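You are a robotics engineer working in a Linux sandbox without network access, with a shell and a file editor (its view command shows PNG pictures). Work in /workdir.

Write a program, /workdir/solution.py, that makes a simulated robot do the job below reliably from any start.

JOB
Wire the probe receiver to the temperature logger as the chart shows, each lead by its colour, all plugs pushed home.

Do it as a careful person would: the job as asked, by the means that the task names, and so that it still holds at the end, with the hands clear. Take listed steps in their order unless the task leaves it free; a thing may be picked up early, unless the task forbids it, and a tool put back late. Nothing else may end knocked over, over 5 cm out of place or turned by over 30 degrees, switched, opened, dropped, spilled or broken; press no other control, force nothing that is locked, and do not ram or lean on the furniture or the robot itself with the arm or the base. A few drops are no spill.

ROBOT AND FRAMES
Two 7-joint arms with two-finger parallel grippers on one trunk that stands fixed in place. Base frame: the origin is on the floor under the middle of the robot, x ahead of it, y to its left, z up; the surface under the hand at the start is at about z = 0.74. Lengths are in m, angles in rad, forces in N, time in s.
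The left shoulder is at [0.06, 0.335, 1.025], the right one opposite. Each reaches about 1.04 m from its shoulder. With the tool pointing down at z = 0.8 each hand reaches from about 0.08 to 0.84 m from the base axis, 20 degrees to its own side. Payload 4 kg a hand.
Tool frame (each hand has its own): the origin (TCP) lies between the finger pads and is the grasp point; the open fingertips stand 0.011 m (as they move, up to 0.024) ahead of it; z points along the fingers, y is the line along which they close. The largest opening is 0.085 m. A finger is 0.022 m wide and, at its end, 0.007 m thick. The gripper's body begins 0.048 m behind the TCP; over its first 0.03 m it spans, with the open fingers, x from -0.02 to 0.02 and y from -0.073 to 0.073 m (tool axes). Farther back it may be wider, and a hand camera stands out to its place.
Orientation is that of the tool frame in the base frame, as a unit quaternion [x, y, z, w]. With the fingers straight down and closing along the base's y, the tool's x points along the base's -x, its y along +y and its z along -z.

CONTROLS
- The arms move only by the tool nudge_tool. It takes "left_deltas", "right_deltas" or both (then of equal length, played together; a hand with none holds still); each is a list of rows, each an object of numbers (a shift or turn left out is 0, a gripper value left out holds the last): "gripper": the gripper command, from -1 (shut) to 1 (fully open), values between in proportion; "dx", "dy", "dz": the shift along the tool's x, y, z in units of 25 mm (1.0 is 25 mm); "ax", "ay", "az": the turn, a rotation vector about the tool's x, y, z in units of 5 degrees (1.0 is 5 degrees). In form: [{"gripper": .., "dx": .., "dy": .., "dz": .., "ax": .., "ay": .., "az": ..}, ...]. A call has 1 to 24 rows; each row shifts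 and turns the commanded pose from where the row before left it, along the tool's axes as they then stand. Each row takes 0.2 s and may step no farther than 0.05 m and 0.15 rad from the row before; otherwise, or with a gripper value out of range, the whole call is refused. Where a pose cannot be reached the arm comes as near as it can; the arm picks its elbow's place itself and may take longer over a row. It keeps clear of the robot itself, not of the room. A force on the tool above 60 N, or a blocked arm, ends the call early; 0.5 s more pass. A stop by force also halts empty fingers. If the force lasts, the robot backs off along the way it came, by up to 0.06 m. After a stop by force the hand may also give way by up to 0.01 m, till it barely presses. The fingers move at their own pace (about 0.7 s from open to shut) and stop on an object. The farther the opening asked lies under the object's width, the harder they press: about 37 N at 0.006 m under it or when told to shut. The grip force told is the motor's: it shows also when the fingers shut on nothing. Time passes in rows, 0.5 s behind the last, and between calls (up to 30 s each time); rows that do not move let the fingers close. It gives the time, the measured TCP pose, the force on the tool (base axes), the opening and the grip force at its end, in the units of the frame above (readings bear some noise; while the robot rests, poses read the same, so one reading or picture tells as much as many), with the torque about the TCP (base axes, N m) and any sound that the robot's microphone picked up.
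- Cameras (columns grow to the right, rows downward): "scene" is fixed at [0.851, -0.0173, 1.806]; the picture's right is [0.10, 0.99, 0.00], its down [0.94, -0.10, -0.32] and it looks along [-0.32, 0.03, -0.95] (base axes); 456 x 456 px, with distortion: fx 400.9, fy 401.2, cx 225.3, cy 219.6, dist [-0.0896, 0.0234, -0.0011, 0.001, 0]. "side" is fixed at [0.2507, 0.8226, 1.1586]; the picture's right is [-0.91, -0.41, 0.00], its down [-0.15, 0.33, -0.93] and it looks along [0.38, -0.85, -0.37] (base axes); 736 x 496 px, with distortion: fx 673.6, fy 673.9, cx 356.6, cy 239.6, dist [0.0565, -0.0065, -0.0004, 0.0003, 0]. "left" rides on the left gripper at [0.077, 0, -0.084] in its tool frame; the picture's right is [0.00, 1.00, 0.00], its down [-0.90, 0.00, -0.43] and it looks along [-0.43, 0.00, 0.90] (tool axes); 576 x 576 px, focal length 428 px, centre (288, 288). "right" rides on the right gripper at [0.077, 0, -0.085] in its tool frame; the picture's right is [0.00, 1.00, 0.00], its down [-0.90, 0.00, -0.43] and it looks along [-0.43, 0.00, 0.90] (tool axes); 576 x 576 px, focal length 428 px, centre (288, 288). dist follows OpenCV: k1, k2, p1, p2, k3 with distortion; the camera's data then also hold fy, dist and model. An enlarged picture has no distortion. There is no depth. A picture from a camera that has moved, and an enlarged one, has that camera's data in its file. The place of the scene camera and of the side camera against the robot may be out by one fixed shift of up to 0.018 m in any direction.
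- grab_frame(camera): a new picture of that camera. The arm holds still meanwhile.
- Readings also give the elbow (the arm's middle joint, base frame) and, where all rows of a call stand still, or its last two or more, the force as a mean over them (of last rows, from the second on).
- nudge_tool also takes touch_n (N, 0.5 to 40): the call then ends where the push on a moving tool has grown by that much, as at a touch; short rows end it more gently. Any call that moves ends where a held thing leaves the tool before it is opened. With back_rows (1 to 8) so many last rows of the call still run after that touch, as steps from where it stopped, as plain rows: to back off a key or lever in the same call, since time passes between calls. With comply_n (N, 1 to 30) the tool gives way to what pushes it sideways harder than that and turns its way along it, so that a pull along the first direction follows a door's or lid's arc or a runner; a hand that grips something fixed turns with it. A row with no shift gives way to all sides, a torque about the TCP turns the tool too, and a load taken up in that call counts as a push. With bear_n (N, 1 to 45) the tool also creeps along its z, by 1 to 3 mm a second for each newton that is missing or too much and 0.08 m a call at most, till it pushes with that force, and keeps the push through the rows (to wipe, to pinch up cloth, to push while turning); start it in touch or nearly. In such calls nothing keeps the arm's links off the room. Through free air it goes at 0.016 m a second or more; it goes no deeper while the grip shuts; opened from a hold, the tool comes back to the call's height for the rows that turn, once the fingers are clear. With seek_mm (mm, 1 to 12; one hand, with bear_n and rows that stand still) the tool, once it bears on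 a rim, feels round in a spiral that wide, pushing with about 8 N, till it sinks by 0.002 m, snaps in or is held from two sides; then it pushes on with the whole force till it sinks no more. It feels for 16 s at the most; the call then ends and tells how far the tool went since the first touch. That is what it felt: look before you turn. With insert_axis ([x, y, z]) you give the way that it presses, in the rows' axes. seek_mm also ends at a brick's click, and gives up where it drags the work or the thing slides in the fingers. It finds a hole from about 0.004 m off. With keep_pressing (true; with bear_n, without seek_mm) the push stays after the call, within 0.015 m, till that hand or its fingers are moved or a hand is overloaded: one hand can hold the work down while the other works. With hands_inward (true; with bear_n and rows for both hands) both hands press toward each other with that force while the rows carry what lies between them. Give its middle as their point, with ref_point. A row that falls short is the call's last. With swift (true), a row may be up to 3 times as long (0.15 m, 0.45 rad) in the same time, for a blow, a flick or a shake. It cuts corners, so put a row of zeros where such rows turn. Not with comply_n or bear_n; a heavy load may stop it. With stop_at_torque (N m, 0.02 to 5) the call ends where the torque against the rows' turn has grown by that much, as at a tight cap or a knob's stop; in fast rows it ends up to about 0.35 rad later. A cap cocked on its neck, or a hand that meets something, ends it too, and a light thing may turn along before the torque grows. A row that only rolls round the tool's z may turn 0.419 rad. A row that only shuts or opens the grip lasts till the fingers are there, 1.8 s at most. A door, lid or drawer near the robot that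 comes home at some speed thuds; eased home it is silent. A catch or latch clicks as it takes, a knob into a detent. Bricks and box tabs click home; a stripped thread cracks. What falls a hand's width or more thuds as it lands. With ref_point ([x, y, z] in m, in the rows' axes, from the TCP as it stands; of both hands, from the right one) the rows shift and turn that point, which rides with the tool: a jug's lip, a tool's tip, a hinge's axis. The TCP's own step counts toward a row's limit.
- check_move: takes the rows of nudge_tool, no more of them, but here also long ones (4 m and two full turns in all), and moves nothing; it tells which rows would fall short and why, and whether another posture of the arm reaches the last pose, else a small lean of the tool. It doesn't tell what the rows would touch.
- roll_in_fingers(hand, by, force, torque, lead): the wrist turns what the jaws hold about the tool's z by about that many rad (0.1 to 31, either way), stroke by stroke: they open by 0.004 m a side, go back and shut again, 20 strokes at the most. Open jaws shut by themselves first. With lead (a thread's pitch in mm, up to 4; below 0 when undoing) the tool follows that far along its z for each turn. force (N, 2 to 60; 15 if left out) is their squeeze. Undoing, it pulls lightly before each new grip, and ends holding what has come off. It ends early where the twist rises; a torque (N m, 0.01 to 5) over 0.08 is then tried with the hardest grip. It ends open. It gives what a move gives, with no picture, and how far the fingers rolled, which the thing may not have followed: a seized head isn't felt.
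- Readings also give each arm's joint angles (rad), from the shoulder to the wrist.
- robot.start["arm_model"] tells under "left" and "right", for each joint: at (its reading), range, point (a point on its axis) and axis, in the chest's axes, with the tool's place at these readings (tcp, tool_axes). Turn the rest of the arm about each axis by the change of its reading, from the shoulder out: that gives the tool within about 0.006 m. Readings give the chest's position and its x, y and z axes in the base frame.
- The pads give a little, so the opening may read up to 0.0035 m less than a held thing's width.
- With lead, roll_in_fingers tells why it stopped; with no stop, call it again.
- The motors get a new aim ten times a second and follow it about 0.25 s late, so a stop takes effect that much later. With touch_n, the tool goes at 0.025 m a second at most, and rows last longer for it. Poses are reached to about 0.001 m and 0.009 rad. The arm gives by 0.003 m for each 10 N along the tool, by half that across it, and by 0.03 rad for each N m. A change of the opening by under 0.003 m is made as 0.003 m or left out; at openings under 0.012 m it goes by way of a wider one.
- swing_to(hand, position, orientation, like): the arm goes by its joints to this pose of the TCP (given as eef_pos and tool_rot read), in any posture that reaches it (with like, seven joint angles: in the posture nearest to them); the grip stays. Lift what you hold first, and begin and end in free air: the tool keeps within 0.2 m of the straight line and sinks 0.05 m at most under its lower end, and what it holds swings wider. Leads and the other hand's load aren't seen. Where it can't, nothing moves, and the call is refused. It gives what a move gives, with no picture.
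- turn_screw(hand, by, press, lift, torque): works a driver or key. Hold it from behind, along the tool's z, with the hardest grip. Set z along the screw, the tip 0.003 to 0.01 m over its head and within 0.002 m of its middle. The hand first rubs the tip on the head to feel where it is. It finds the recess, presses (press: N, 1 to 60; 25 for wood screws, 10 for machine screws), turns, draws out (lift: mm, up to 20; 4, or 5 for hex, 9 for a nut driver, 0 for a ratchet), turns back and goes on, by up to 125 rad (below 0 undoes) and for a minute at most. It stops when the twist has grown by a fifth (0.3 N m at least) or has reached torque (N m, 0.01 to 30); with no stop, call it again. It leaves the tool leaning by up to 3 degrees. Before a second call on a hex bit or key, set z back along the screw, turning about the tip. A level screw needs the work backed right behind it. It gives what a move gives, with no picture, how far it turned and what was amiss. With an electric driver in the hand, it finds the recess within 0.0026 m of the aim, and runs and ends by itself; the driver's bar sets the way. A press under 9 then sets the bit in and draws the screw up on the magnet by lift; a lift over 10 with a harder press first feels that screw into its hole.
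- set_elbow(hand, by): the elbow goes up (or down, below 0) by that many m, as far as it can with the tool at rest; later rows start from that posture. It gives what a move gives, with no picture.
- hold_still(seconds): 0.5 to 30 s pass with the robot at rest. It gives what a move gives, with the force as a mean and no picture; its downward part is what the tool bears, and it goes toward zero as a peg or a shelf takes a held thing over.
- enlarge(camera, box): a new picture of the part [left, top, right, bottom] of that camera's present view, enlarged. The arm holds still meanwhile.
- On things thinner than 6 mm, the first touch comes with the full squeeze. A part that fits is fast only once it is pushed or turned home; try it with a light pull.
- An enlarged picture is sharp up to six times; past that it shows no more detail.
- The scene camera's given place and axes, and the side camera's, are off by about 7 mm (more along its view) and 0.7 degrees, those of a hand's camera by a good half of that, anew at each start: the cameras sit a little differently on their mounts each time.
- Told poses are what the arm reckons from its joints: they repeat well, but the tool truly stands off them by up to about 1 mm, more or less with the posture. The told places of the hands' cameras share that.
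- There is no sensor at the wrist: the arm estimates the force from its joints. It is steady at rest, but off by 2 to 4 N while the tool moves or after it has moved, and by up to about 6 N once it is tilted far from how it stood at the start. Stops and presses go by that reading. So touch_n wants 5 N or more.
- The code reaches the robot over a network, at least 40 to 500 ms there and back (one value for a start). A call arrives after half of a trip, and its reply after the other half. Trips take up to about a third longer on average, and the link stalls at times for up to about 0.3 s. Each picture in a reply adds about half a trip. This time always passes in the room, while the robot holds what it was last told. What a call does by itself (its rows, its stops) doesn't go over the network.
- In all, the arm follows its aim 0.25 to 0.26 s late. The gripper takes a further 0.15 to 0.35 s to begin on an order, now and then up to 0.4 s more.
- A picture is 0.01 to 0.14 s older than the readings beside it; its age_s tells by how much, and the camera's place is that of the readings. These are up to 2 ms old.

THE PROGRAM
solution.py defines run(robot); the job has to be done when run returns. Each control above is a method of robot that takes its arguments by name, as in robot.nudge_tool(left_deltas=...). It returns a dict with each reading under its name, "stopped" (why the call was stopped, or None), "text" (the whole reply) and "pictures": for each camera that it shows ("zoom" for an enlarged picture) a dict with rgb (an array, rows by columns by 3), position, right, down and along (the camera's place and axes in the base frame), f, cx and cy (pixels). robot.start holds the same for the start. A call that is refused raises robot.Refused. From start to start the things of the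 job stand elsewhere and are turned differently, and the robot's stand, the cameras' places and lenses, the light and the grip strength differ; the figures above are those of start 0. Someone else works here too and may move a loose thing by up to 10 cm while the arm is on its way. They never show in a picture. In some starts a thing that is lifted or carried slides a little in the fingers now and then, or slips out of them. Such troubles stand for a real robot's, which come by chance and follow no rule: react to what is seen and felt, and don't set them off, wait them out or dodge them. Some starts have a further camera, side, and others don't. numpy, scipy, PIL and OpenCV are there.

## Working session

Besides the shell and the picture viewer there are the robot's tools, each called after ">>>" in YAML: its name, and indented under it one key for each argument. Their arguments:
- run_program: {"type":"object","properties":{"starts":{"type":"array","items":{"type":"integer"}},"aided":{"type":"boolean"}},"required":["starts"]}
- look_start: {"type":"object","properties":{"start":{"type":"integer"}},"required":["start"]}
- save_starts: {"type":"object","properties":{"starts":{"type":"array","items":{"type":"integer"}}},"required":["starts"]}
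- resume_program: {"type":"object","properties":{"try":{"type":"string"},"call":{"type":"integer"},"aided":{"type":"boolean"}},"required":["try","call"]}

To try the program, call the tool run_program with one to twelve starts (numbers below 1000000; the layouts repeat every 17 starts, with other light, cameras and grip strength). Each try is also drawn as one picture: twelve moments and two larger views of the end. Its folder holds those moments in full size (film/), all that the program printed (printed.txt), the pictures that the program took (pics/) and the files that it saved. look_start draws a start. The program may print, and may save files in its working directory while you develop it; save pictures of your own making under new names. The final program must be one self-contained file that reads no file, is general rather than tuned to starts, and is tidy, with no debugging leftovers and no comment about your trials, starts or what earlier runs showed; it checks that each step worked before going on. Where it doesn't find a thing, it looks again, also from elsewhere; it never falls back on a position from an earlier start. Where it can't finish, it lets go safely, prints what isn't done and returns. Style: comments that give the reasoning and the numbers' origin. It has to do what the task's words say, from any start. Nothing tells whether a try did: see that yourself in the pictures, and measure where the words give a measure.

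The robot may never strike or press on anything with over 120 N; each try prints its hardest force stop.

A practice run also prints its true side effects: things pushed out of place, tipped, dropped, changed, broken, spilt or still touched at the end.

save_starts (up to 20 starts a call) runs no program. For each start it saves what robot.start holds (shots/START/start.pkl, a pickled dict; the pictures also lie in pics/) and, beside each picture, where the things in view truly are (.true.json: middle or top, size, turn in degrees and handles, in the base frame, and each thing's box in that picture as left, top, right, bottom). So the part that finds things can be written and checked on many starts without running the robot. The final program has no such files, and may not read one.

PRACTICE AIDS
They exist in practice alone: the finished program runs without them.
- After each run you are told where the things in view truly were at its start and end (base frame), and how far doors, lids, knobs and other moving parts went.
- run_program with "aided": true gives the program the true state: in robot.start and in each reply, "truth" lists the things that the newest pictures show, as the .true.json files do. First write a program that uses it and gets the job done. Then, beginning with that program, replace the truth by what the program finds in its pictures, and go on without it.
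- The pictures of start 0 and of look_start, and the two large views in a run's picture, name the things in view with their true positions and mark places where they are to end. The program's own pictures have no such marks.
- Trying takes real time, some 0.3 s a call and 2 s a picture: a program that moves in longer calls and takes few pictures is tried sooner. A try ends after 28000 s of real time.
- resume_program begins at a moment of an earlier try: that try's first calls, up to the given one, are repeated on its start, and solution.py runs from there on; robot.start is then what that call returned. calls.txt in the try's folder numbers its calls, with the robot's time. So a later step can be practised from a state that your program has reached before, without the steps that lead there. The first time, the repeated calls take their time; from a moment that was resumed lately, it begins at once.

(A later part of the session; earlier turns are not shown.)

```bash
cd /workdir && ls && cat build.sh && wc -l src/*.py && cat src/a_base.py && cat solution.py | tail -60
```

```text
__pycache__
build.sh
dev.py
kin0.py
lib0.py
pics
runs
shots
solution.py
src
start0
t1.py
t2.py
t3.py
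t4.py
t5.py
t6.py
v
#!/bin/sh
cd /workdir && cat src/*.py > solution.py && python -m py_compile solution.py
  160 src/a_base.py
  103 src/b_sockets.py
  261 src/d_plugs.py
   84 src/e_chart.py
   97 src/m_arm.py
  236 src/n_job.py
  941 total
from collections import namedtuple

import cv2
import numpy as np
from scipy.linalg import block_diag
from scipy.optimize import least_squares, linear_sum_assignment
from scipy.spatial.transform import Rotation

UP = np.array([0.0, 0.0, 1.0])
HANDS = ("left", "right")
OTHER = {"left": "right", "right": "left"}
SIDE = {"left": 1.0, "right": -1.0}

TABLE_Z = 0.74
BOX_HEIGHT = 0.041
SOCKETS = 7
PITCH = 0.038
RING_RADIUS = 0.009
CAMERA_AT = np.array([0.077, 0.0, -0.084])
CAMERA_AXES = np.array([[0, 1, 0], [-0.903, 0, -0.43], [-0.43, 0, 0.903]]).T
FOCAL = 428
np.set_printoptions(precision=4, suppress=True, linewidth=220)  # DEV


def log(*a):  # DEV
    print(*a, file=open("trace.txt", "a"))  # DEV


def unit(v):
    v = np.asarray(v, float)
    return v / np.linalg.norm(v)


def heading(degrees):
    a = np.radians(degrees)
    return np.array([np.cos(a), np.sin(a), 0.0])


def azimuth(v):
    return float(np.degrees(np.arctan2(v[1], v[0])))


def wrap(degrees, about=0.0):
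    return (degrees - about + 180.0) % 360.0 - 180.0 + about


def turn(rotvec):
    return Rotation.from_rotvec(rotvec).as_matrix()


def rotvec(matrix):
    return Rotation.from_matrix(matrix).as_rotvec()


def tool_axes(yaw, lean=0.0):
    """Fingers down with the camera toward `yaw`; `lean` lays the wrist over to that side."""
    side, a = heading(yaw), np.radians(lean)
    z = -UP * np.cos(a) - side * np.sin(a)
    x = side * np.cos(a) - UP * np.sin(a)
    return np.column_stack([x, np.cross(z, x), z])


class Camera:
    """What is learnt about a hand's camera: its colour gain and its mounting error (shift, then turn)."""

    def __init__(self, picture):
        # The upper half of a hand's first picture is mostly grey table, which is scaled to 110.
        self.gain = 110 / np.maximum(np.median(picture["rgb"][:300].reshape(-1, 3), 0), 1)
        self.mount = np.zeros(6)


class View:
    """A picture, freed of its camera's colour cast, with the pinhole model that goes with it."""

    def __init__(self, picture, camera):
        self.camera = camera
        self.rgb = (picture["rgb"] * camera.gain).astype(np.float32)
        self.size = np.array(self.rgb.shape[1::-1])
        # The told centre counts from the picture's corner, OpenCV from the first pixel's middle.
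        self.K = np.array([[picture["f"], 0, picture["cx"] - 0.5], [0, picture["f"], picture["cy"] - 0.5], [0, 0, 1]])
        u, _, vt = np.linalg.svd(np.column_stack([picture[k] for k in ("right", "down", "along")]))
        self.told = np.asarray(picture["position"], float), u @ vt
        self.blurred = {}
        self.correct()

    def correct(self):
        position, axes = self.told
        self.position = position + axes @ self.camera.mount[:3]
        self.axes = axes @ turn(self.camera.mount[3:])

    def image(self, step):
        """The picture smoothed for sampling every `step` pixels."""
        level = max(0, int(round(2 * np.log2(2 * step))))
        if level not in self.blurred:
            self.blurred[level] = cv2.GaussianBlur(self.rgb, (0, 0), 0.5 * 2 ** (level / 2))
        return self.blurred[level]

    def project(self, points):
        c = (np.asarray(points) - self.position) @ self.axes @ self.K.T
        return c[..., :2] / np.maximum(c[..., 2:], 1e-3)

    def ray(self, pixels):
        pixels = np.asarray(pixels, float)
        d = np.concatenate([pixels, np.ones(pixels.shape[:-1] + (1,))], -1)
        d = d @ np.linalg.inv(self.K).T @ self.axes.T
        return d / np.linalg.norm(d, axis=-1, keepdims=True)

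    def at_height(self, pixels, z):
        d = self.ray(pixels)
        return self.position + d * (z - self.position[2]) / d[..., 2:]

    def flatten(self, origin, across, down, size, image=None):
        """Resamples the plane whose pixel (column, row) lies at origin + column*across + row*down."""
        H = self.K @ self.axes.T @ np.column_stack([across, down, origin - self.position])
        flags = cv2.INTER_LINEAR | cv2.WARP_INVERSE_MAP
        flat = cv2.warpPerspective(self.rgb if image is None else image, H, size, flags=flags)
        seen = cv2.warpPerspective(np.full(self.rgb.shape[:2], 255, np.uint8), H, size, flags=flags) == 255
        columns, rows = np.arange(size[0]), np.arange(size[1])[:, None]
        return flat, seen & (H[2, 0] * columns + H[2, 1] * rows + H[2, 2] > 0)


class Plan:
    """A level rectangle seen from above, upright for the robot: x runs up, y to the left."""

    def __init__(self, low, high, z, step):
        self.origin = np.array([high[0], high[1], z])
        self.across, self.down = np.array([0, -step, 0.0]), np.array([-step, 0, 0.0])
        self.size = int((high[1] - low[1]) / step) + 1, int((high[0] - low[0]) / step) + 1
        self.step = step

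    def draw(self, view, image=None):
        return view.flatten(self.origin, self.across, self.down, self.size, image)

    def place(self, pixels):
        pixels = np.asarray(pixels, float)
        return self.origin + pixels[..., :1] * self.across + pixels[..., 1:] * self.down

    def pixel(self, points):
        d = self.origin - np.asarray(points, float)
        return np.stack([d[..., 1], d[..., 0]], -1) / self.step


def sample(image, pixels):
    """Bilinear samples of an image at an array of (column, row)."""
    flat = np.asarray(pixels, np.float32).reshape(-1, 2)
    count = len(flat)
    flat = np.concatenate([flat, np.zeros((-count % 1024, 2), np.float32)]).reshape(-1, 1024, 2)
    got = cv2.remap(image, flat, None, cv2.INTER_LINEAR, borderMode=cv2.BORDER_REPLICATE)
    return got.reshape((-1,) + image.shape[2:])[:count].reshape(np.shape(pixels)[:-1] + image.shape[2:])


def grey(rgb):
    return rgb.astype(np.float32).mean(-1)


def peaks(score, least, spacing):
    """(column, row) of the local maxima of a score map, the best first."""
    top = cv2.dilate(score, np.ones((spacing, spacing), np.uint8))
    rows, columns = np.nonzero((score >= top) & (score > least))
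    return np.column_stack([columns, rows])[np.argsort(-score[rows, columns])]
            starts = [track[-1] for track in tracks.values()]
            turns = [rotvec(a[1].T @ b[1]) for a, b in zip(starts, leg)]
            count = max(max(np.linalg.norm(b[0] - a[0]) / step, np.linalg.norm(w) / spin)
                        for a, b, w in zip(starts, leg, turns))
            count = max(1, int(np.ceil(count)))
            for track, a, b, w in zip(tracks.values(), starts, leg, turns):
                track += [(a[0] + (b[0] - a[0]) * k / count, a[1] @ turn(w * k / count))
                          for k in range(1, count + 1)]
        total = len(next(iter(tracks.values()))) - 1
        for first in range(0, total, 24):
            last = min(first + 24, total)
            rows = {hand + "_deltas": [self.row(track[k], track[k + 1]) for k in range(first, last)]
                    for hand, track in tracks.items()}
            if opening is not None:
                for some in rows.values():
                    some[0]["gripper"] = grip_command(opening)
            self.reading = self.robot.nudge_tool(**rows, **options)
            self.trace(paths, tracks, last)
            reached = not self.reading["stopped"] and "out of reach" not in self.reading["text"]
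            for hand, track in tracks.items():
                position, axes = self.pose(hand)
                near = (np.linalg.norm(position - track[last][0]) < 0.003
                        and np.linalg.norm(rotvec(axes.T @ track[last][1])) < 0.02)
                self.aim[hand] = track[last] if reached and near else (position, axes)
            if not reached:
                return False
        return True

    def grip(self, hand, opening):
        self.reading = self.robot.nudge_tool(**{hand + "_deltas": [{"gripper": grip_command(opening)}]})
        self.trace([hand])

    def trace(self, hands, tracks=None, last=None):  # DEV
        r = self.reading  # DEV
        extra = [l for l in r["text"].split("\n") if not l.startswith(("clock", "left_", "right_", "chest", "left joints", "right joints"))]  # DEV
        for h in hands:  # DEV
            p = self.pose(h)[0]  # DEV
            e = "" if tracks is None else ((p - tracks[h][last][0]) * 1000).round(1)  # DEV
            log("   t", r["clock"], h, p, e, "F", r[h + "_wrist_force"], "w", r[h + "_grip_width"], "q", np.round(r[h + "_joint angles"], 2), "elb", r[h + "_elbow"][2], extra or "")  # DEV


def grip_command(opening):
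    return float(np.clip(2 * opening / 0.085 - 1, -1, 1))
class R0:
    pass
def run(robot):
    A=Arms.__new__(Arms);A.robot=robot;A.reading=robot.start;A.aim={h:A.pose(h) for h in HANDS}
    robot.grab_frame(camera='left')
    p,R=A.aim['left']
    for k in range(1,11):
        A.move({'left':[(p+0.003*k*UP,R)]},step=0.001)
        A.aim['left']=(p+0.003*k*UP,R)
        if k in (4,10): robot.grab_frame(camera='left');robot.grab_frame(camera='right')
    p,R=A.aim['right']
    A.move({'right':[(p+0.03*UP,R)]},step=0.01)
    A.move({'right':[(np.array([0.45,-0.1,0.85]),tool_axes(170,20))],'left':[(np.array([0.52,0.02,0.88]),tool_axes(90,40))]},step=0.02)
    robot.grab_frame(camera='scene')
    A.move({'right':[(np.array([0.45,-0.12,0.785]),tool_axes(170,20))],'left':[(np.array([0.50,0.02,0.88]),tool_axes(90,40))]},step=0.02)
    A.move({'right':[(np.array([0.50,-0.12,0.785]),tool_axes(170,20))]},step=0.004,touch_n=25)
    robot.grab_frame(camera='scene');robot.grab_frame(camera='right')
```

```bash
cd /workdir && cat src/m_arm.py src/n_job.py
```

```text
# ---------------------------------------------------------------- moving

class Arms:
    """The two arms: turns lists of poses into rows, and keeps the latest readings."""

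    def __init__(self, robot):
        self.robot = robot
        self.reading = robot.start
        self.aim = {hand: self.pose(hand) for hand in HANDS}
        self.cameras = {hand: Camera(robot.start["pictures"][hand]) for hand in HANDS}

    def pose(self, hand):
        return (np.array(self.reading[hand + "_eef_pos"], float),
                Rotation.from_quat(self.reading[hand + "_tool_rot"]).as_matrix())

    def width(self, hand):
        return self.reading[hand + "_grip_width"]

    def look(self, hand, at=None, radius=0.04):
        """A picture from a hand's camera; with `at`, an enlarged one of a ball round that place."""
        if at is None:
            reply = self.robot.grab_frame(camera=hand)
            self.truth(reply)  # DEV
            return View(reply["pictures"][hand], self.cameras[hand])
        position, axes = self.pose(hand)
        x, y, z = CAMERA_AXES.T @ (axes.T @ (at - position) - CAMERA_AT)
        half = int(np.clip(FOCAL * radius / z, 48, 288))
        middle = np.clip(288 + FOCAL * np.array([x, y]) / z, half, 576 - half).astype(int)
        reply = self.robot.enlarge(camera=hand, box=[*map(int, middle - half), *map(int, middle + half)])
        self.truth(reply)  # DEV
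        return View(reply["pictures"]["zoom"], self.cameras[hand])

    def truth(self, reply):  # DEV
        self.last_truth = reply.get("truth")  # DEV

    def swing(self, hand, pose, like):
        """Goes to a pose by the joints, ending in the posture nearest to `like`."""
        self.reading = self.robot.swing_to(hand=hand, position=[float(v) for v in pose[0]], like=like,
                                           orientation=[float(v) for v in Rotation.from_matrix(pose[1]).as_quat()])
        self.aim[hand] = self.pose(hand)
        self.trace([hand])

    @staticmethod
    def row(a, b):
        shift = a[1].T @ (b[0] - a[0]) / 0.025
        spin = np.degrees(rotvec(a[1].T @ b[1])) / 5
        return dict(zip(("dx", "dy", "dz", "ax", "ay", "az"), map(float, np.r_[shift, spin])))

    def move(self, paths, step=0.04, spin=0.13, opening=None, **options):
        """Plays {hand: [pose, ...]} together, leg by leg; tells whether the last poses were reached."""
        tracks = {hand: [self.aim[hand]] for hand in paths}
        for leg in zip(*paths.values()):
            starts = [track[-1] for track in tracks.values()]
            turns = [rotvec(a[1].T @ b[1]) for a, b in zip(starts, leg)]
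            count = max(max(np.linalg.norm(b[0] - a[0]) / step, np.linalg.norm(w) / spin)
                        for a, b, w in zip(starts, leg, turns))
            count = max(1, int(np.ceil(count)))
            for track, a, b, w in zip(tracks.values(), starts, leg, turns):
                track += [(a[0] + (b[0] - a[0]) * k / count, a[1] @ turn(w * k / count))
                          for k in range(1, count + 1)]
        total = len(next(iter(tracks.values()))) - 1
        for first in range(0, total, 24):
            last = min(first + 24, total)
            rows = {hand + "_deltas": [self.row(track[k], track[k + 1]) for k in range(first, last)]
                    for hand, track in tracks.items()}
            if opening is not None:
                for some in rows.values():
                    some[0]["gripper"] = grip_command(opening)
            self.reading = self.robot.nudge_tool(**rows, **options)
            self.trace(paths, tracks, last)
            reached = not self.reading["stopped"] and "out of reach" not in self.reading["text"]
            for hand, track in tracks.items():
                position, axes = self.pose(hand)
                near = (np.linalg.norm(position - track[last][0]) < 0.003
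                        and np.linalg.norm(rotvec(axes.T @ track[last][1])) < 0.02)
                self.aim[hand] = track[last] if reached and near else (position, axes)
            if not reached:
                return False
        return True

    def grip(self, hand, opening):
        self.reading = self.robot.nudge_tool(**{hand + "_deltas": [{"gripper": grip_command(opening)}]})
        self.trace([hand])

    def trace(self, hands, tracks=None, last=None):  # DEV
        r = self.reading  # DEV
        extra = [l for l in r["text"].split("\n") if not l.startswith(("clock", "left_", "right_", "chest", "left joints", "right joints"))]  # DEV
        for h in hands:  # DEV
            p = self.pose(h)[0]  # DEV
            e = "" if tracks is None else ((p - tracks[h][last][0]) * 1000).round(1)  # DEV
            log("   t", r["clock"], h, p, e, "F", r[h + "_wrist_force"], "w", r[h + "_grip_width"], "q", np.round(r[h + "_joint angles"], 2), "elb", r[h + "_elbow"][2], extra or "")  # DEV


def grip_command(opening):
    return float(np.clip(2 * opening / 0.085 - 1, -1, 1))


LEAN = 40
HEADING = {"left": 90, "right": 180}
BOX = {"left": "receiver", "right": "logger"}
POSTURE = [0, 0.62, 0, 1.0, 0, 1.35, 0]
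SHOULDER = np.array([0.06, 0.335, 1.025])
HOLD = (0.0145, 0.009)


class Trouble(Exception):
    pass


def eye_pose(target, yaw, lean, distance):
    axes = tool_axes(yaw, lean)
    return target - axes @ (CAMERA_AT + distance * CAMERA_AXES[:, 2]), axes


def hold_pose(plug, yaw):
    a = plug.axis
    side = unit(heading(yaw) - a * (a @ heading(yaw)))
    c, s = np.cos(np.radians(LEAN)), np.sin(np.radians(LEAN))
    x, z = c * side + s * a, c * a - s * side
    return plug.centre - HOLD[0] * a + HOLD[1] * side, np.column_stack([x, np.cross(z, x), z])


def shifted(pose, by):
    return pose[0] + by, pose[1]


def hang(held, axes):
    """From the TCP to the tip of the plug that hangs from a held one."""
    plug = held.out_of((np.zeros(3), axes))
    bend = np.arccos(plug.axis[2]) / 2
    out = unit(-plug.axis * [1, 1, 0] + 1e-3 * axes[:, 2] * [1, 1, 0])
    return plug.centre - 0.022 * plug.axis + 0.04 * np.sin(bend) * out - (0.327 - 0.04 * (1 - np.cos(bend))) * UP


class Job:
    def __init__(self, robot):
        self.robot, self.arms = robot, Arms(robot)
        self.held = {}

    def go(self, paths, **options):
        if not self.arms.move(paths, **options):
            raise Trouble("move stopped")

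    def overview(self, hand):
        return eye_pose(np.array([0.62, 0.31 * SIDE[hand], TABLE_Z]), 0, -10, 0.42)

    def survey(self):
        arms = self.arms
        z = TABLE_Z + BOX_HEIGHT
        views = [View(self.robot.start["pictures"][hand], arms.cameras[hand]) for hand in HANDS]
        rings = [ring for view in views for ring in find_rings(view, (0.4, -0.35), (0.85, 0.35), z)]
        middle = np.median([ring.place for ring in rings], 0) if len(rings) > 6 else np.array([0.62, 0, z])
        for hand in HANDS:
            arms.swing(hand, self.overview(hand), POSTURE)
        self.overviews = {hand: arms.look(hand) for hand in HANDS}

        def sight(hand, pose):
            arms.move({hand: [pose]})
            view = arms.look(hand)
            rings.extend(find_rings(view, middle[:2] - (0.15, 0.28), middle[:2] + (0.15, 0.28), z))
            return view

        tops = [sight("left", eye_pose(middle, 0, -10, 0.32))]
        rows = {box: whole_row([ring for ring in rings if ring.box == box]) for box in BOX.values()}
        middle = (rows["logger"].centre + rows["receiver"].centre) / 2
        tops.append(sight("left", eye_pose(middle, 90, 0, 0.30)))
        sight("left", eye_pose(middle, 90, LEAN, 0.24))
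        self.go({"left": [self.overview("left")]})
        tops.append(sight("right", eye_pose(middle, 20, -10, 0.32)))
        tops.append(sight("right", eye_pose(middle, 100, 0, 0.30)))
        sight("right", eye_pose(middle, 180, 0, 0.30))
        charts = [sight("right", (middle + [-0.09, y, 0.18], tool_axes(180, LEAN + 3))) for y in (0.0, -0.07)]
        sight("right", eye_pose(middle, 180, LEAN, 0.24))
        self.rows = adjust(rings, rows, list(arms.cameras.values()))
        for view in tops + charts + list(self.overviews.values()):
            view.correct()
        labels = {box: [socket_labels(view, row, box) for view in tops] for box, row in self.rows.items()}
        self.wiring = read_chart([line for view in charts for line in chart_lines(view, self.rows["receiver"])], labels)
        log("ROWS", [(r.centre, r.yaw) for r in self.rows.values()], "MOUNT", [c.mount.tolist() for c in arms.cameras.values()])
        log(self.wiring)
        logger = self.rows["logger"]
        self.station = np.array([max(0.40, logger.centre[0] - 0.165), np.clip(logger.centre[1], -0.02, 0.03), TABLE_Z])
        self.go({"right": [eye_pose(middle - [0.05, 0.15, 0], 100, 0, 0.36), self.overview("right")]})

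    def show(self, what, plug, colour):
        t = [x for x in self.arms.last_truth or [] if x["name"] == colour + " plug"]
        t = min(t, key=lambda x: np.linalg.norm(x["centre"] - plug.centre), default=None)
        mid = plug.centre + 0.003 * plug.axis
        log(what, colour, plug.centre, plug.axis, "tilt %.1f roll %.0f score %.2f" % (np.degrees(np.arccos(-plug.axis[2])), azimuth(plug.axes[:, 0]) % 90, plug.score),
            t and ("TRUE", ((mid - t["centre"]) * 1000).round(1), t["yaw"], t.get("tilt")))

    def pick(self, colour):
        arms = self.arms
        region = lambda hand: ((0.3, min(0, 0.6 * SIDE[hand])), (1.0, max(0, 0.6 * SIDE[hand])))
        hand = max(HANDS, key=lambda h: max([p.score for p in lying_plugs(self.overviews[h], colour, *region(h))], default=0))
        self.go({h: [self.overview(h)] for h in HANDS}, opening=0.085)
        plugs = lying_plugs(arms.look(hand), colour, *region(hand))
        for p in plugs:
            self.show("LYING", p, colour)
        plug = min([p for p in plugs[:2] if p.score > 0.6], key=lambda p: p.centre[0])
        yaw = wrap(2 * azimuth(plug.axis)) / 2
        self.go({hand: [(plug.centre + 0.10 * UP, tool_axes(yaw))]}, opening=0.045)
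        plug = fit_lying(arms.look(hand, plug.centre), plug, colour)
        self.show("CLOSE", plug, colour)
        yaw = wrap(2 * azimuth(plug.axis)) / 2
        pose = np.r_[plug.centre[:2], TABLE_Z + 0.029], tool_axes(yaw)
        self.go({hand: [shifted(pose, 0.025 * UP)]}, opening=0.028)
        self.go({hand: [pose]}, step=0.005, touch_n=10)
        arms.grip(hand, 0)
        if abs(arms.width(hand) - 0.014) > 0.003:
            raise Trouble("no plug")
        self.held[hand] = plug.into(arms.pose(hand))
        axes = tool_axes(40 * SIDE[hand] * np.sign(self.held[hand].axis[0]))
        top = TABLE_Z + 0.03 - hang(self.held[hand], axes)[2]
        self.go({hand: [shifted(pose, 0.06 * UP), (np.array([min(pose[0][0], 0.56), pose[0][1], top]), pose[1])]}, step=0.025)
        self.go({hand: [(np.array([self.station[0], pose[0][1], top]), axes),
                        (self.station - hang(self.held[hand], axes) + 0.03 * UP, axes)]}, step=0.02)
        return hand, axes

    def take_hanging(self, hand, colour, axes):
        arms, holder = self.arms, OTHER[hand]
        touching = self.station - hang(self.held[holder], axes), axes
        expected = self.station + 0.04 * UP
        looks = [eye_pose(expected, HEADING[hand] + yaw, 30, 0.24) for yaw in (-20 * SIDE[hand], 20 * SIDE[hand])]
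        self.go({holder: [shifted(touching, -0.04 * UP)]}, step=0.015)
        self.go({holder: [shifted(touching, -0.02 * UP)]}, step=0.005)
        self.go({holder: [shifted(touching, 0.015 * UP)]}, step=0.0015)
        self.go({hand: [shifted(looks[0], 0.07 * heading(HEADING[hand] - 40 * SIDE[hand]) + 0.03 * UP), looks[0]]}, opening=0.085)
        first = arms.look(hand)
        guesses = hanging_guesses(first, colour, expected)
        self.show("GUESS", guesses[0], colour)
        first = arms.look(hand, guesses[0].centre)
        self.go({hand: [eye_pose(guesses[0].centre, HEADING[hand] + 20 * SIDE[hand], 30, 0.22)]})
        plug = fit_hanging([first, arms.look(hand, guesses[0].centre)], guesses[0], colour)
        self.show("HANG", plug, colour)
        log("   hang miss", plug.tip - arms.pose(holder)[0] - hang(self.held[holder], axes), "exit", -axes @ self.held[holder].axis)
        off = wrap(4 * (azimuth(plug.axes[:, 0]) - HEADING[hand])) / 4
        pose = hold_pose(plug, HEADING[hand] + np.clip(off, -35, 35))
        back = heading(azimuth(-pose[1][:, 2]))
        self.go({hand: [shifted(pose, 0.06 * back + 0.02 * UP)]}, opening=0.04)
        self.go({hand: [shifted(pose, 0.03 * back), pose]}, step=0.015)
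        arms.look(hand, plug.centre)
        self.show("BEFORE", plug, colour)
        arms.grip(hand, 0)
        if not 0.011 < arms.width(hand) < 0.022:
            raise Trouble("no plug")
        held = plug.into(arms.pose(hand))
        roll = np.pi / 4 - np.arccos(np.clip(arms.width(hand) / 0.0198, 0, 1)) if arms.width(hand) > 0.0146 else 0
        self.held[hand] = Plug.along(held.centre * [1, 0, 1], held.axis * [1, 0, 1], np.array([0, 1.0, 0]))
        self.held[hand].axes = self.held[hand].axes @ turn(roll * UP)
        self.measure_held(hand, colour)

    def measure_held(self, hand, colour):
        pose = self.arms.pose(hand)
        view = self.arms.look(hand, self.held[hand].out_of(pose).centre, 0.036)
        held = fit_held(view, pose, self.held[hand], colour)
        self.show("HELD " + hand, held.out_of(pose), colour)
        log("   in tool", held.centre, "angle %.1f" % np.degrees(np.arctan2(held.axis[0], held.axis[2])), "width", self.arms.width(hand))
        self.held[hand] = held

    def hand_over(self, first, colour):
        arms, second = self.arms, OTHER[first]
        out = np.array([0, SIDE[first], 0])
        axes = arms.aim[first][1]
        low = self.station + 0.11 * out + 0.04 * UP, axes
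        aside = self.station - 0.05 * out + 0.08 * UP, tool_axes(HEADING[second], LEAN)
        self.go({first: [shifted(low, 0.2 * UP), low], second: [aside, aside]}, step=0.025)
        arms.grip(first, 0.035)
        del self.held[first]
        self.go({first: [shifted(low, 0.03 * UP), shifted(low, 0.13 * UP + 0.12 * out)]})
        axes = tool_axes(HEADING[second], 15)
        self.go({second: [(self.station - hang(self.held[second], axes) - 0.04 * UP, axes)]}, step=0.02)
        self.take_hanging(first, colour, axes)

    def socket_pose(self, hand, colour, height):
        row = self.rows[BOX[hand]]
        socket = row.sockets[self.wiring[colour][BOX[hand]]]
        held = self.held[hand]
        lean = np.degrees(np.arctan2(held.axis[0], held.axis[2]))
        for yaw in row.yaw + HEADING[hand] + np.arange(0, 36, 5):
            axes = tool_axes(yaw, lean)
            position = socket - axes @ held.tip
            if np.linalg.norm(position + 0.08 * UP - 0.305 * axes[:, 2] - SHOULDER * [1, SIDE[hand], 1]) < 0.72:
                break
        return position + height * UP, axes

    def plug_in(self, colour):
        arms = self.arms
        above = {hand: self.socket_pose(hand, colour, 0.08) for hand in HANDS}
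        gap = above["left"][0] - above["right"][0]
        front = {"right": (self.station + [-0.02, -0.04, 0.17], above["right"][1]),
                 "left": (self.station + [0.06, 0.08, 0.17], above["left"][1])}
        self.go({hand: [(np.r_[front[hand][0][:2], (arms.aim[hand][0][2] * 3 + front[hand][0][2]) / 4], front[hand][1]),
                        front[hand]] for hand in HANDS}, step=0.025)
        self.go({hand: [(front["right"][0] + (gap * [1, 0, 0] + [0.02, 0.08, 0]) * (hand == "left"), above[hand][1]), above[hand]] for hand in HANDS}, step=0.025)
        for hand in HANDS:
            self.measure_held(hand, colour)
        self.go({hand: [self.socket_pose(hand, colour, 0.02), self.socket_pose(hand, colour, 0.002)] for hand in HANDS}, step=0.012)
        for hand in HANDS:
            arms.look(hand)
            start = arms.pose(hand)
            arms.reading = self.robot.nudge_tool(**{hand + "_deltas": [{}] * 3}, bear_n=40, seek_mm=4,
                                                 insert_axis=[float(v) for v in start[1].T @ -UP])
            arms.trace([hand])
            arms.aim[hand] = arms.pose(hand)
            log("   went", (arms.pose(hand)[0] - start[0]) * 1000, np.degrees(rotvec(arms.pose(hand)[1] @ start[1].T)))
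            self.measure_held(hand, colour)
            row = self.rows[BOX[hand]]
            log("   SEAT", (self.held[hand].out_of(arms.pose(hand)).tip - row.sockets[self.wiring[colour][BOX[hand]]]) * 1000)
        for hand in HANDS:
            arms.grip(hand, 0.026)
        self.held = {}
        self.go({hand: [shifted(arms.aim[hand], -0.04 * arms.aim[hand][1][:, 2])] for hand in HANDS}, step=0.015)
        self.go({hand: [shifted(arms.aim[hand], -0.07 * arms.aim[hand][1][:, 2])] for hand in HANDS})
        for hand in HANDS:
            arms.look(hand)
        self.go({"left": [(np.array([0.55, 0.25, 1.0]), tool_axes(80, 10))], "right": [(np.array([0.45, -0.2, 1.0]), tool_axes(110, 10))]})
        self.robot.grab_frame(camera="scene")

    def run(self):
        self.survey()
        for colour in sorted(self.wiring, key=lambda c: -self.wiring[c]["receiver"]):
            log("=====", colour)
            first, axes = self.pick(colour)
            self.take_hanging(OTHER[first], colour, axes)
            self.hand_over(first, colour)
            self.plug_in(colour)


def run(robot):
    Job(robot).run()
```

```bash
cd /workdir && cat src/d_plugs.py
```

```text
# ---------------------------------------------------------------- colours

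# Hue of each lead and the tolerance round it, in degrees; the warm ones lie close together.
HUES = {"red": (2, 10), "orange": (20, 9), "yellow": (44, 10),
        "green": (130, 25), "blue": (221, 18), "purple": (271, 20)}


def likeness(rgb, colour):
    """0 to 1 for each pixel: how much it looks like that lead's plastic."""
    rgb = np.asarray(rgb, np.float32)
    hue, saturation, value = cv2.cvtColor(rgb.reshape(-1, 1, 3), cv2.COLOR_RGB2HSV).reshape(-1, 3).T
    vivid = np.clip((saturation * value / (value + 12) - 0.18) / 0.17, 0, 1)
    if colour == "white":
        like = (1 - vivid) * np.clip((value - 35) / 25, 0, 1)
    elif colour is None:
        like = vivid
    else:
        like = vivid * np.clip(3 - 2.5 * abs(wrap(hue - HUES[colour][0])) / HUES[colour][1], 0, 1)
    return like.reshape(rgb.shape[:-1])


# ---------------------------------------------------------------- plugs

# A plug along its axis, from the body's middle: half sizes of the body, and (place, radius) of the ends
# of the black boot and of the pin.
BODY = np.array([0.007, 0.007, 0.014])
ROUNDING = 0.003
BOOT = np.array([[-0.014, 0.0045], [-0.022, 0.003]])
PIN = np.array([[0.014, 0.00175], [0.028, 0.00175]])


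class Plug:
    """The middle of a plug's body and its axes; the third axis points along the pin."""

    def __init__(self, centre, axes, score=0.0):
        self.centre, self.axes, self.score = np.asarray(centre, float), axes, score

    @classmethod
    def along(cls, centre, axis, face):
        axis = unit(axis)
        face = unit(face - axis * (face @ axis))
        return cls(centre, np.column_stack([face, np.cross(axis, face), axis]))

    @property
    def axis(self):
        return self.axes[:, 2]

    @property
    def tip(self):
        return self.centre + PIN[1, 0] * self.axis

    def into(self, pose):
        return Plug(pose[1].T @ (self.centre - pose[0]), pose[1].T @ self.axes, self.score)

    def out_of(self, pose):
        return Plug(pose[0] + pose[1] @ self.centre, pose[1] @ self.axes, self.score)


def plug_skeleton():
    """Points on the lines that the plug's outline keeps a radius from: place, line, side, radius, part."""
    e, inner, rows = np.eye(3), BODY - ROUNDING, []
    for k in range(3):
        for i in (-1, 1):
            for j in (-1, 1):
                side = i * e[k - 1] + j * e[k - 2]
                part, count = ("side", 7) if k == 2 else ("end", 4)
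                rows += [((side + t * e[k]) * inner, e[k], side, ROUNDING, part) for t in np.linspace(-0.9, 0.9, count)]
    for part, ends, shares in (("boot", BOOT, (0.25, 0.45, 0.65, 0.85)), ("pin", PIN, (0.15, 0.35, 0.55, 0.75))):
        for t in shares:
            place, radius = ends[0] + t * (ends[1] - ends[0])
            rows += [(place * e[2], sign * e[2], 0 * e[2], radius, part) for sign in (-1, 1)]
    return [np.array(column) for column in zip(*rows)]


SKELETON = plug_skeleton()


def outline(eye):
    """The visible outline for a camera at `eye` in the plug's frame: points, outward normals and parts."""
    place, line, side, radius, part = SKELETON
    normal = np.cross(line, place - eye)
    normal /= np.linalg.norm(normal, axis=1, keepdims=True)
    normal *= np.where((normal * side).sum(1) < 0, -1, 1)[:, None]
    keep = (normal * side).min(1) > -1e-9
    point, normal, part = (place + radius[:, None] * normal)[keep], normal[keep], part[keep]
    # The body's round corners, the pin's tip, and the boot's foot where it shows against the body.
    toward, across = unit([eye[0], eye[1], 0]), unit([-eye[1], eye[0], 0])
    lengthwise = np.cross(unit(eye), across)
    angles = np.radians([30, 60, 120, 150, 210, 240, 300, 330])[:, None]
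    fan = np.cos(angles) * across + np.sin(angles) * lengthwise
    extras = [(np.sign(n) * (BODY - ROUNDING) + ROUNDING * n, n, "end") for n in fan]
    extras += [((PIN[1, 0] - 0.0002) * UP + 0.0005 * lengthwise, lengthwise, "tip")]
    if eye[2] < -BODY[2]:
        extras += [(BOOT[0, 0] * UP + BOOT[0, 1] * unit(toward + s * across), lengthwise, "boot") for s in (-0.4, 0, 0.4)]
    point, normal, part = (np.concatenate([old, new]) for old, new in zip((point, normal, part), zip(*extras)))
    # The body hides what lies behind it, and the pin or boot that points at the camera hides some of its edge.
    spans = np.sort([(s * (BODY - 1e-4) - point) / (eye - point + 1e-12) for s in (-1, 1)], 0)
    hidden = (spans[0].max(1) < spans[1].min(1)) & (spans[1].min(1) > 0)
    girth = np.where(point[:, 2] > 0, PIN[0, 1], BOOT[0, 1]) + 0.0003
    covered = (abs(point @ across) < girth) & (point[:, 2] * np.sign(eye[2]) > 0) & (abs(eye[2]) > BODY[2])
    # An end's edge that is seen nearly along its length tells nothing.
    keep = np.where(np.isin(part, ("side", "end")), ~covered, ~hidden) & ((part != "end") | (abs(normal[:, 2]) > 0.25))
    return point[keep], normal[keep], part[keep]


def edge_profiles(view, plug, colour, reach):
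    """How strong an edge of the right kind lies at each offset across each point of the outline."""
    point, normal, part = outline(plug.axes.T @ (view.position - plug.centre))
    point, normal = point @ plug.axes.T, normal @ plug.axes.T
    pixel = np.linalg.norm(plug.centre - view.position) / view.K[0, 0]
    step = max(pixel / 2, reach / 14)
    # The colours on the two sides are taken 0.7 mm off, clear of the sheen on the round edges.
    count, off = int(np.ceil(reach / step)), max(4, int(0.0007 / step))
    offsets = step * np.arange(-count - off, count + off + 1)
    along = np.cross(normal, unit(plug.centre - view.position))
    lines = plug.centre + point[:, None] + offsets[:, None] * normal[:, None]
    pixels = view.project(lines + np.array([-3e-4, 0, 3e-4])[:, None, None, None] * along[:, None])
    rgb = sample(view.image(step / pixel), pixels).mean(0)
    like = likeness(rgb, colour)

    def at(values, shift):
        return values[:, off + shift:off + shift + 2 * count + 1]

    inner, outer = at(rgb, -off).max(-1), at(rgb, off).max(-1)
    edge = np.linalg.norm(at(rgb, 2) - at(rgb, -2), axis=-1) / (np.maximum(inner, outer) + 25)
    fits = at(like, -off) * (1 if colour == "white" else 1 - 0.9 * at(like, off))
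    black = np.clip(2.6 - 3 * inner / (outer + 1), 0, 1)
    edge *= np.select([np.isin(part, ("side", "end"))[:, None], part[:, None] == "boot"], [fits, black], 1.0)
    inside = ((pixels[1, :, count + off] > 2) & (pixels[1, :, count + off] < view.size - 3)).all(1)
    return point, normal, part, offsets[off:-off], edge * inside[:, None], pixel


COARSE, FINE = (3, 2.2, 1.6, 1.2, 0.9, 0.7, 0.5, 0.4), (1.6, 1.2, 0.9, 0.7, 0.5, 0.4, 0.3, 0.25, 0.2)
FREE = dict(side=1, end=1, boot=1, pin=0.4, tip=2)
GRIPPED = dict(FREE, side=0, tip=4)
SEATED = dict(FREE, pin=0, tip=0)


def fit_plug(views, guess, colour, shifts, turns, reaches=COARSE, parts=FREE):
    """Pulls the plug's outline onto the edges in the views, in ever narrower bands (mm).

    Each row of `shifts` and `turns` is a direction divided by how far the guess may be off along or about it.
    Each view may see the plug 0.4 mm aside, as an arm stands a little off its readings. The score is the
    share of the outline that ends on an edge.
    """
    centre, axes, slack = guess.centre, guess.axes, np.zeros((len(views), 3))
    prior = block_diag(shifts.T @ shifts, turns.T @ turns, np.eye(slack.size) / (0.0004 if views[1:] else 1e-6) ** 2)
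    for reach in np.array(reaches) / 1000:
        matrix = prior.copy()
        vector = prior @ np.r_[guess.centre - centre, rotvec(guess.axes @ axes.T), -slack.ravel()]
        for k, view in enumerate(views):
            point, normal, part, offsets, edge, pixel = edge_profiles(view, Plug(centre + slack[k], axes), colour, 2 * reach)
            width = max(reach, pixel)
            pull = edge ** 3 * np.exp(-0.5 * (offsets / width) ** 2) + 1e-12
            offset = pull @ offsets / pull.sum(1)
            strength = pull.max(1) ** (1 / 3)
            weight = strength ** 2 / (strength ** 2 + FAINT ** 2) / (1 + (2 * offset / width) ** 2)
            weight *= np.array([parts[name] for name in part]) / max(0.4 * width, 0.5 * pixel) ** 2
            slope = np.column_stack([normal, np.cross(point, normal)] + [normal * (j == k) for j in range(len(views))])
            matrix += slope.T @ (weight[:, None] * slope)
            vector += slope.T @ (weight * offset)
        change = np.linalg.solve(matrix, vector)
        centre, axes, slack = centre + change[:3], turn(change[3:6]) @ axes, slack + change[6:].reshape(-1, 3)
    shares = []
    for view, aside in zip(views, slack):
        *_, part, _, edge, _ = edge_profiles(view, Plug(centre + aside, axes), colour, 0.0002)
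        share = edge.max(1) ** 2 / (edge.max(1) ** 2 + FAINT ** 2)
        shares.append(np.average(share, weights=[parts[name] for name in part]))
    plug = Plug(centre, axes, float(np.mean(shares)))
    plug.slack = slack  # DEV
    return plug


FAINT = 0.08  # a relative step in colour that is just clear of the pictures' grain


def plug_spots(flat, seen, colour, step, angles, boot_at):
    """Likely plugs in a picture to scale, the best first: (pixel, direction of the pin in the picture)."""
    ground = cv2.medianBlur(np.clip(grey(flat), 1, 255).astype(np.uint8), 2 * int(0.03 / step) + 1)
    like = likeness(flat, colour) * seen
    if colour == "white":
        like *= np.clip((grey(flat) / ground - 0.98) / 0.15, 0, 1)
    dark = np.clip((0.6 - flat.max(-1) / ground) / 0.25, 0, 1) * seen
    half = int(0.026 / step)
    rows, columns = step * np.mgrid[-half:half + 1, -half:half + 1]

    def mean(image, mask):
        return cv2.filter2D(image.astype(np.float32), -1, (mask / mask.sum()).astype(np.float32))

    scores, directions = [], np.column_stack([np.cos(np.radians(angles)), np.sin(np.radians(angles))])
    for c, s in directions:
        along, across = c * columns + s * rows, abs(c * rows - s * columns)
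        body = mean(like, (abs(along) < 0.012) & (across < 0.0055))
        flanks = mean(like, (abs(along) < 0.012) & (abs(across - 0.0125) < 0.002))
        boot = mean(dark, (abs(along + boot_at) < 0.003) & (across < 0.0025))
        shadow = mean(dark, (abs(along + boot_at) < 0.006) & (abs(across - 0.009) < 0.002))
        scores.append(body - 0.6 * flanks + 0.6 * (boot - shadow))
    best = np.argmax(scores, 0)
    return [(peak, directions[best[peak[1], peak[0]]])
            for peak in peaks(np.max(scores, 0), 0.4, 2 * int(0.008 / step) + 1)[:10]]


def fit_lying(view, guess, colour):
    """A plug that lies on one of its faces, on the table or propped a little by a cord."""
    shifts = np.diag(1 / np.array([0.005, 0.005, 0.001]))
    turns = np.array([UP / 0.2, guess.axis / 0.05, np.cross(UP, guess.axis) / 0.04])
    return fit_plug([view], guess, colour, shifts, turns)


def lying_plugs(view, colour, low, high):
    """The plugs of that colour that lie in a rectangle of the table."""
    plan = Plan(low, high, TABLE_Z + 0.010, 0.0015)
    plugs = []
    for pixel, (c, s) in plug_spots(*plan.draw(view), colour, plan.step, np.arange(0, 360, 15), 0.019):
        guess = Plug.along(plan.place(pixel) - 0.003 * UP, c * plan.across + s * plan.down, UP)
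        plugs.append(fit_lying(view, guess, colour))
    return sorted(plugs, key=lambda plug: -plug.score)


def hanging_guesses(view, colour, expected):
    """Poses, each fitted to this one view, for a plug that hangs pin down near the expected place."""
    ray = unit(expected - view.position)
    across, step = unit(np.cross(ray, UP)), 0.001
    down = np.cross(ray, across)
    corner = expected - 0.1 * across - 0.1 * down
    flat, seen = view.flatten(corner, step * across, step * down, (200, 200))
    guesses = []
    for pixel, (c, s) in plug_spots(flat, seen, colour, step, np.arange(50, 131, 10), 0.0165)[:4]:
        spot = corner + step * (pixel[0] * across + pixel[1] * down)
        axis = c * abs(down[2]) * across - s * UP
        for scale in (0.87, 1.0, 1.15):
            for roll in (0, 30, 60):
                guess = Plug.along(view.position + scale * (spot - view.position), axis, heading(azimuth(ray) + roll))
                guesses.append(fit_plug([view], guess, colour, np.eye(3) / 0.02, np.eye(3) / 0.25))
    return sorted(guesses, key=lambda plug: -plug.score)


def fit_hanging(views, guess, colour):
    """The best fit to all the views, from starts spread along the first view's ray and round the plug's axis."""
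    ray = unit(guess.centre - views[0].position)
    starts = [Plug.along(guess.centre + depth * ray, unit(guess.axis - UP), heading(roll))
              for depth in (-0.016, -0.008, 0, 0.008, 0.016) for roll in (0, 30, 60)]
    fits = [fit_plug(views, start, colour, np.eye(3) / 0.02, np.eye(3) / 0.3, (4, 3, 2.2, 1.6, 1.2, 0.9)) for start in starts]
    best = max(fits, key=lambda plug: plug.score)
    starts = [Plug(best.centre, best.axes @ turn(np.radians(roll) * UP)) for roll in (0, 22, 45, 68)]
    fits = [fit_plug(views, start, colour, np.eye(3) / 0.02, np.eye(3) / 0.3, FINE) for start in starts]
    return max(fits, key=lambda plug: plug.score)


def fit_held(view, pose, guess, colour):
    """A plug between the pads, in the tool's frame: it can only have slid or turned in the pads' plane."""
    shifts = (pose[1] / [0.006, 0.0007, 0.006]).T
    turns = (pose[1] / [0.03, 0.2, 0.03]).T
    fits = []
    for slide in (-0.005, 0, 0.005):
        for tilt in (-0.2, 0, 0.2):
            start = Plug(guess.centre + slide * guess.axis, turn([0, tilt, 0]) @ guess.axes).out_of(pose)
            fits.append(fit_plug([view], start, colour, shifts, turns, (3, 2.2) + FINE, GRIPPED))
    return max(fits, key=lambda plug: plug.score).into(pose)
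```

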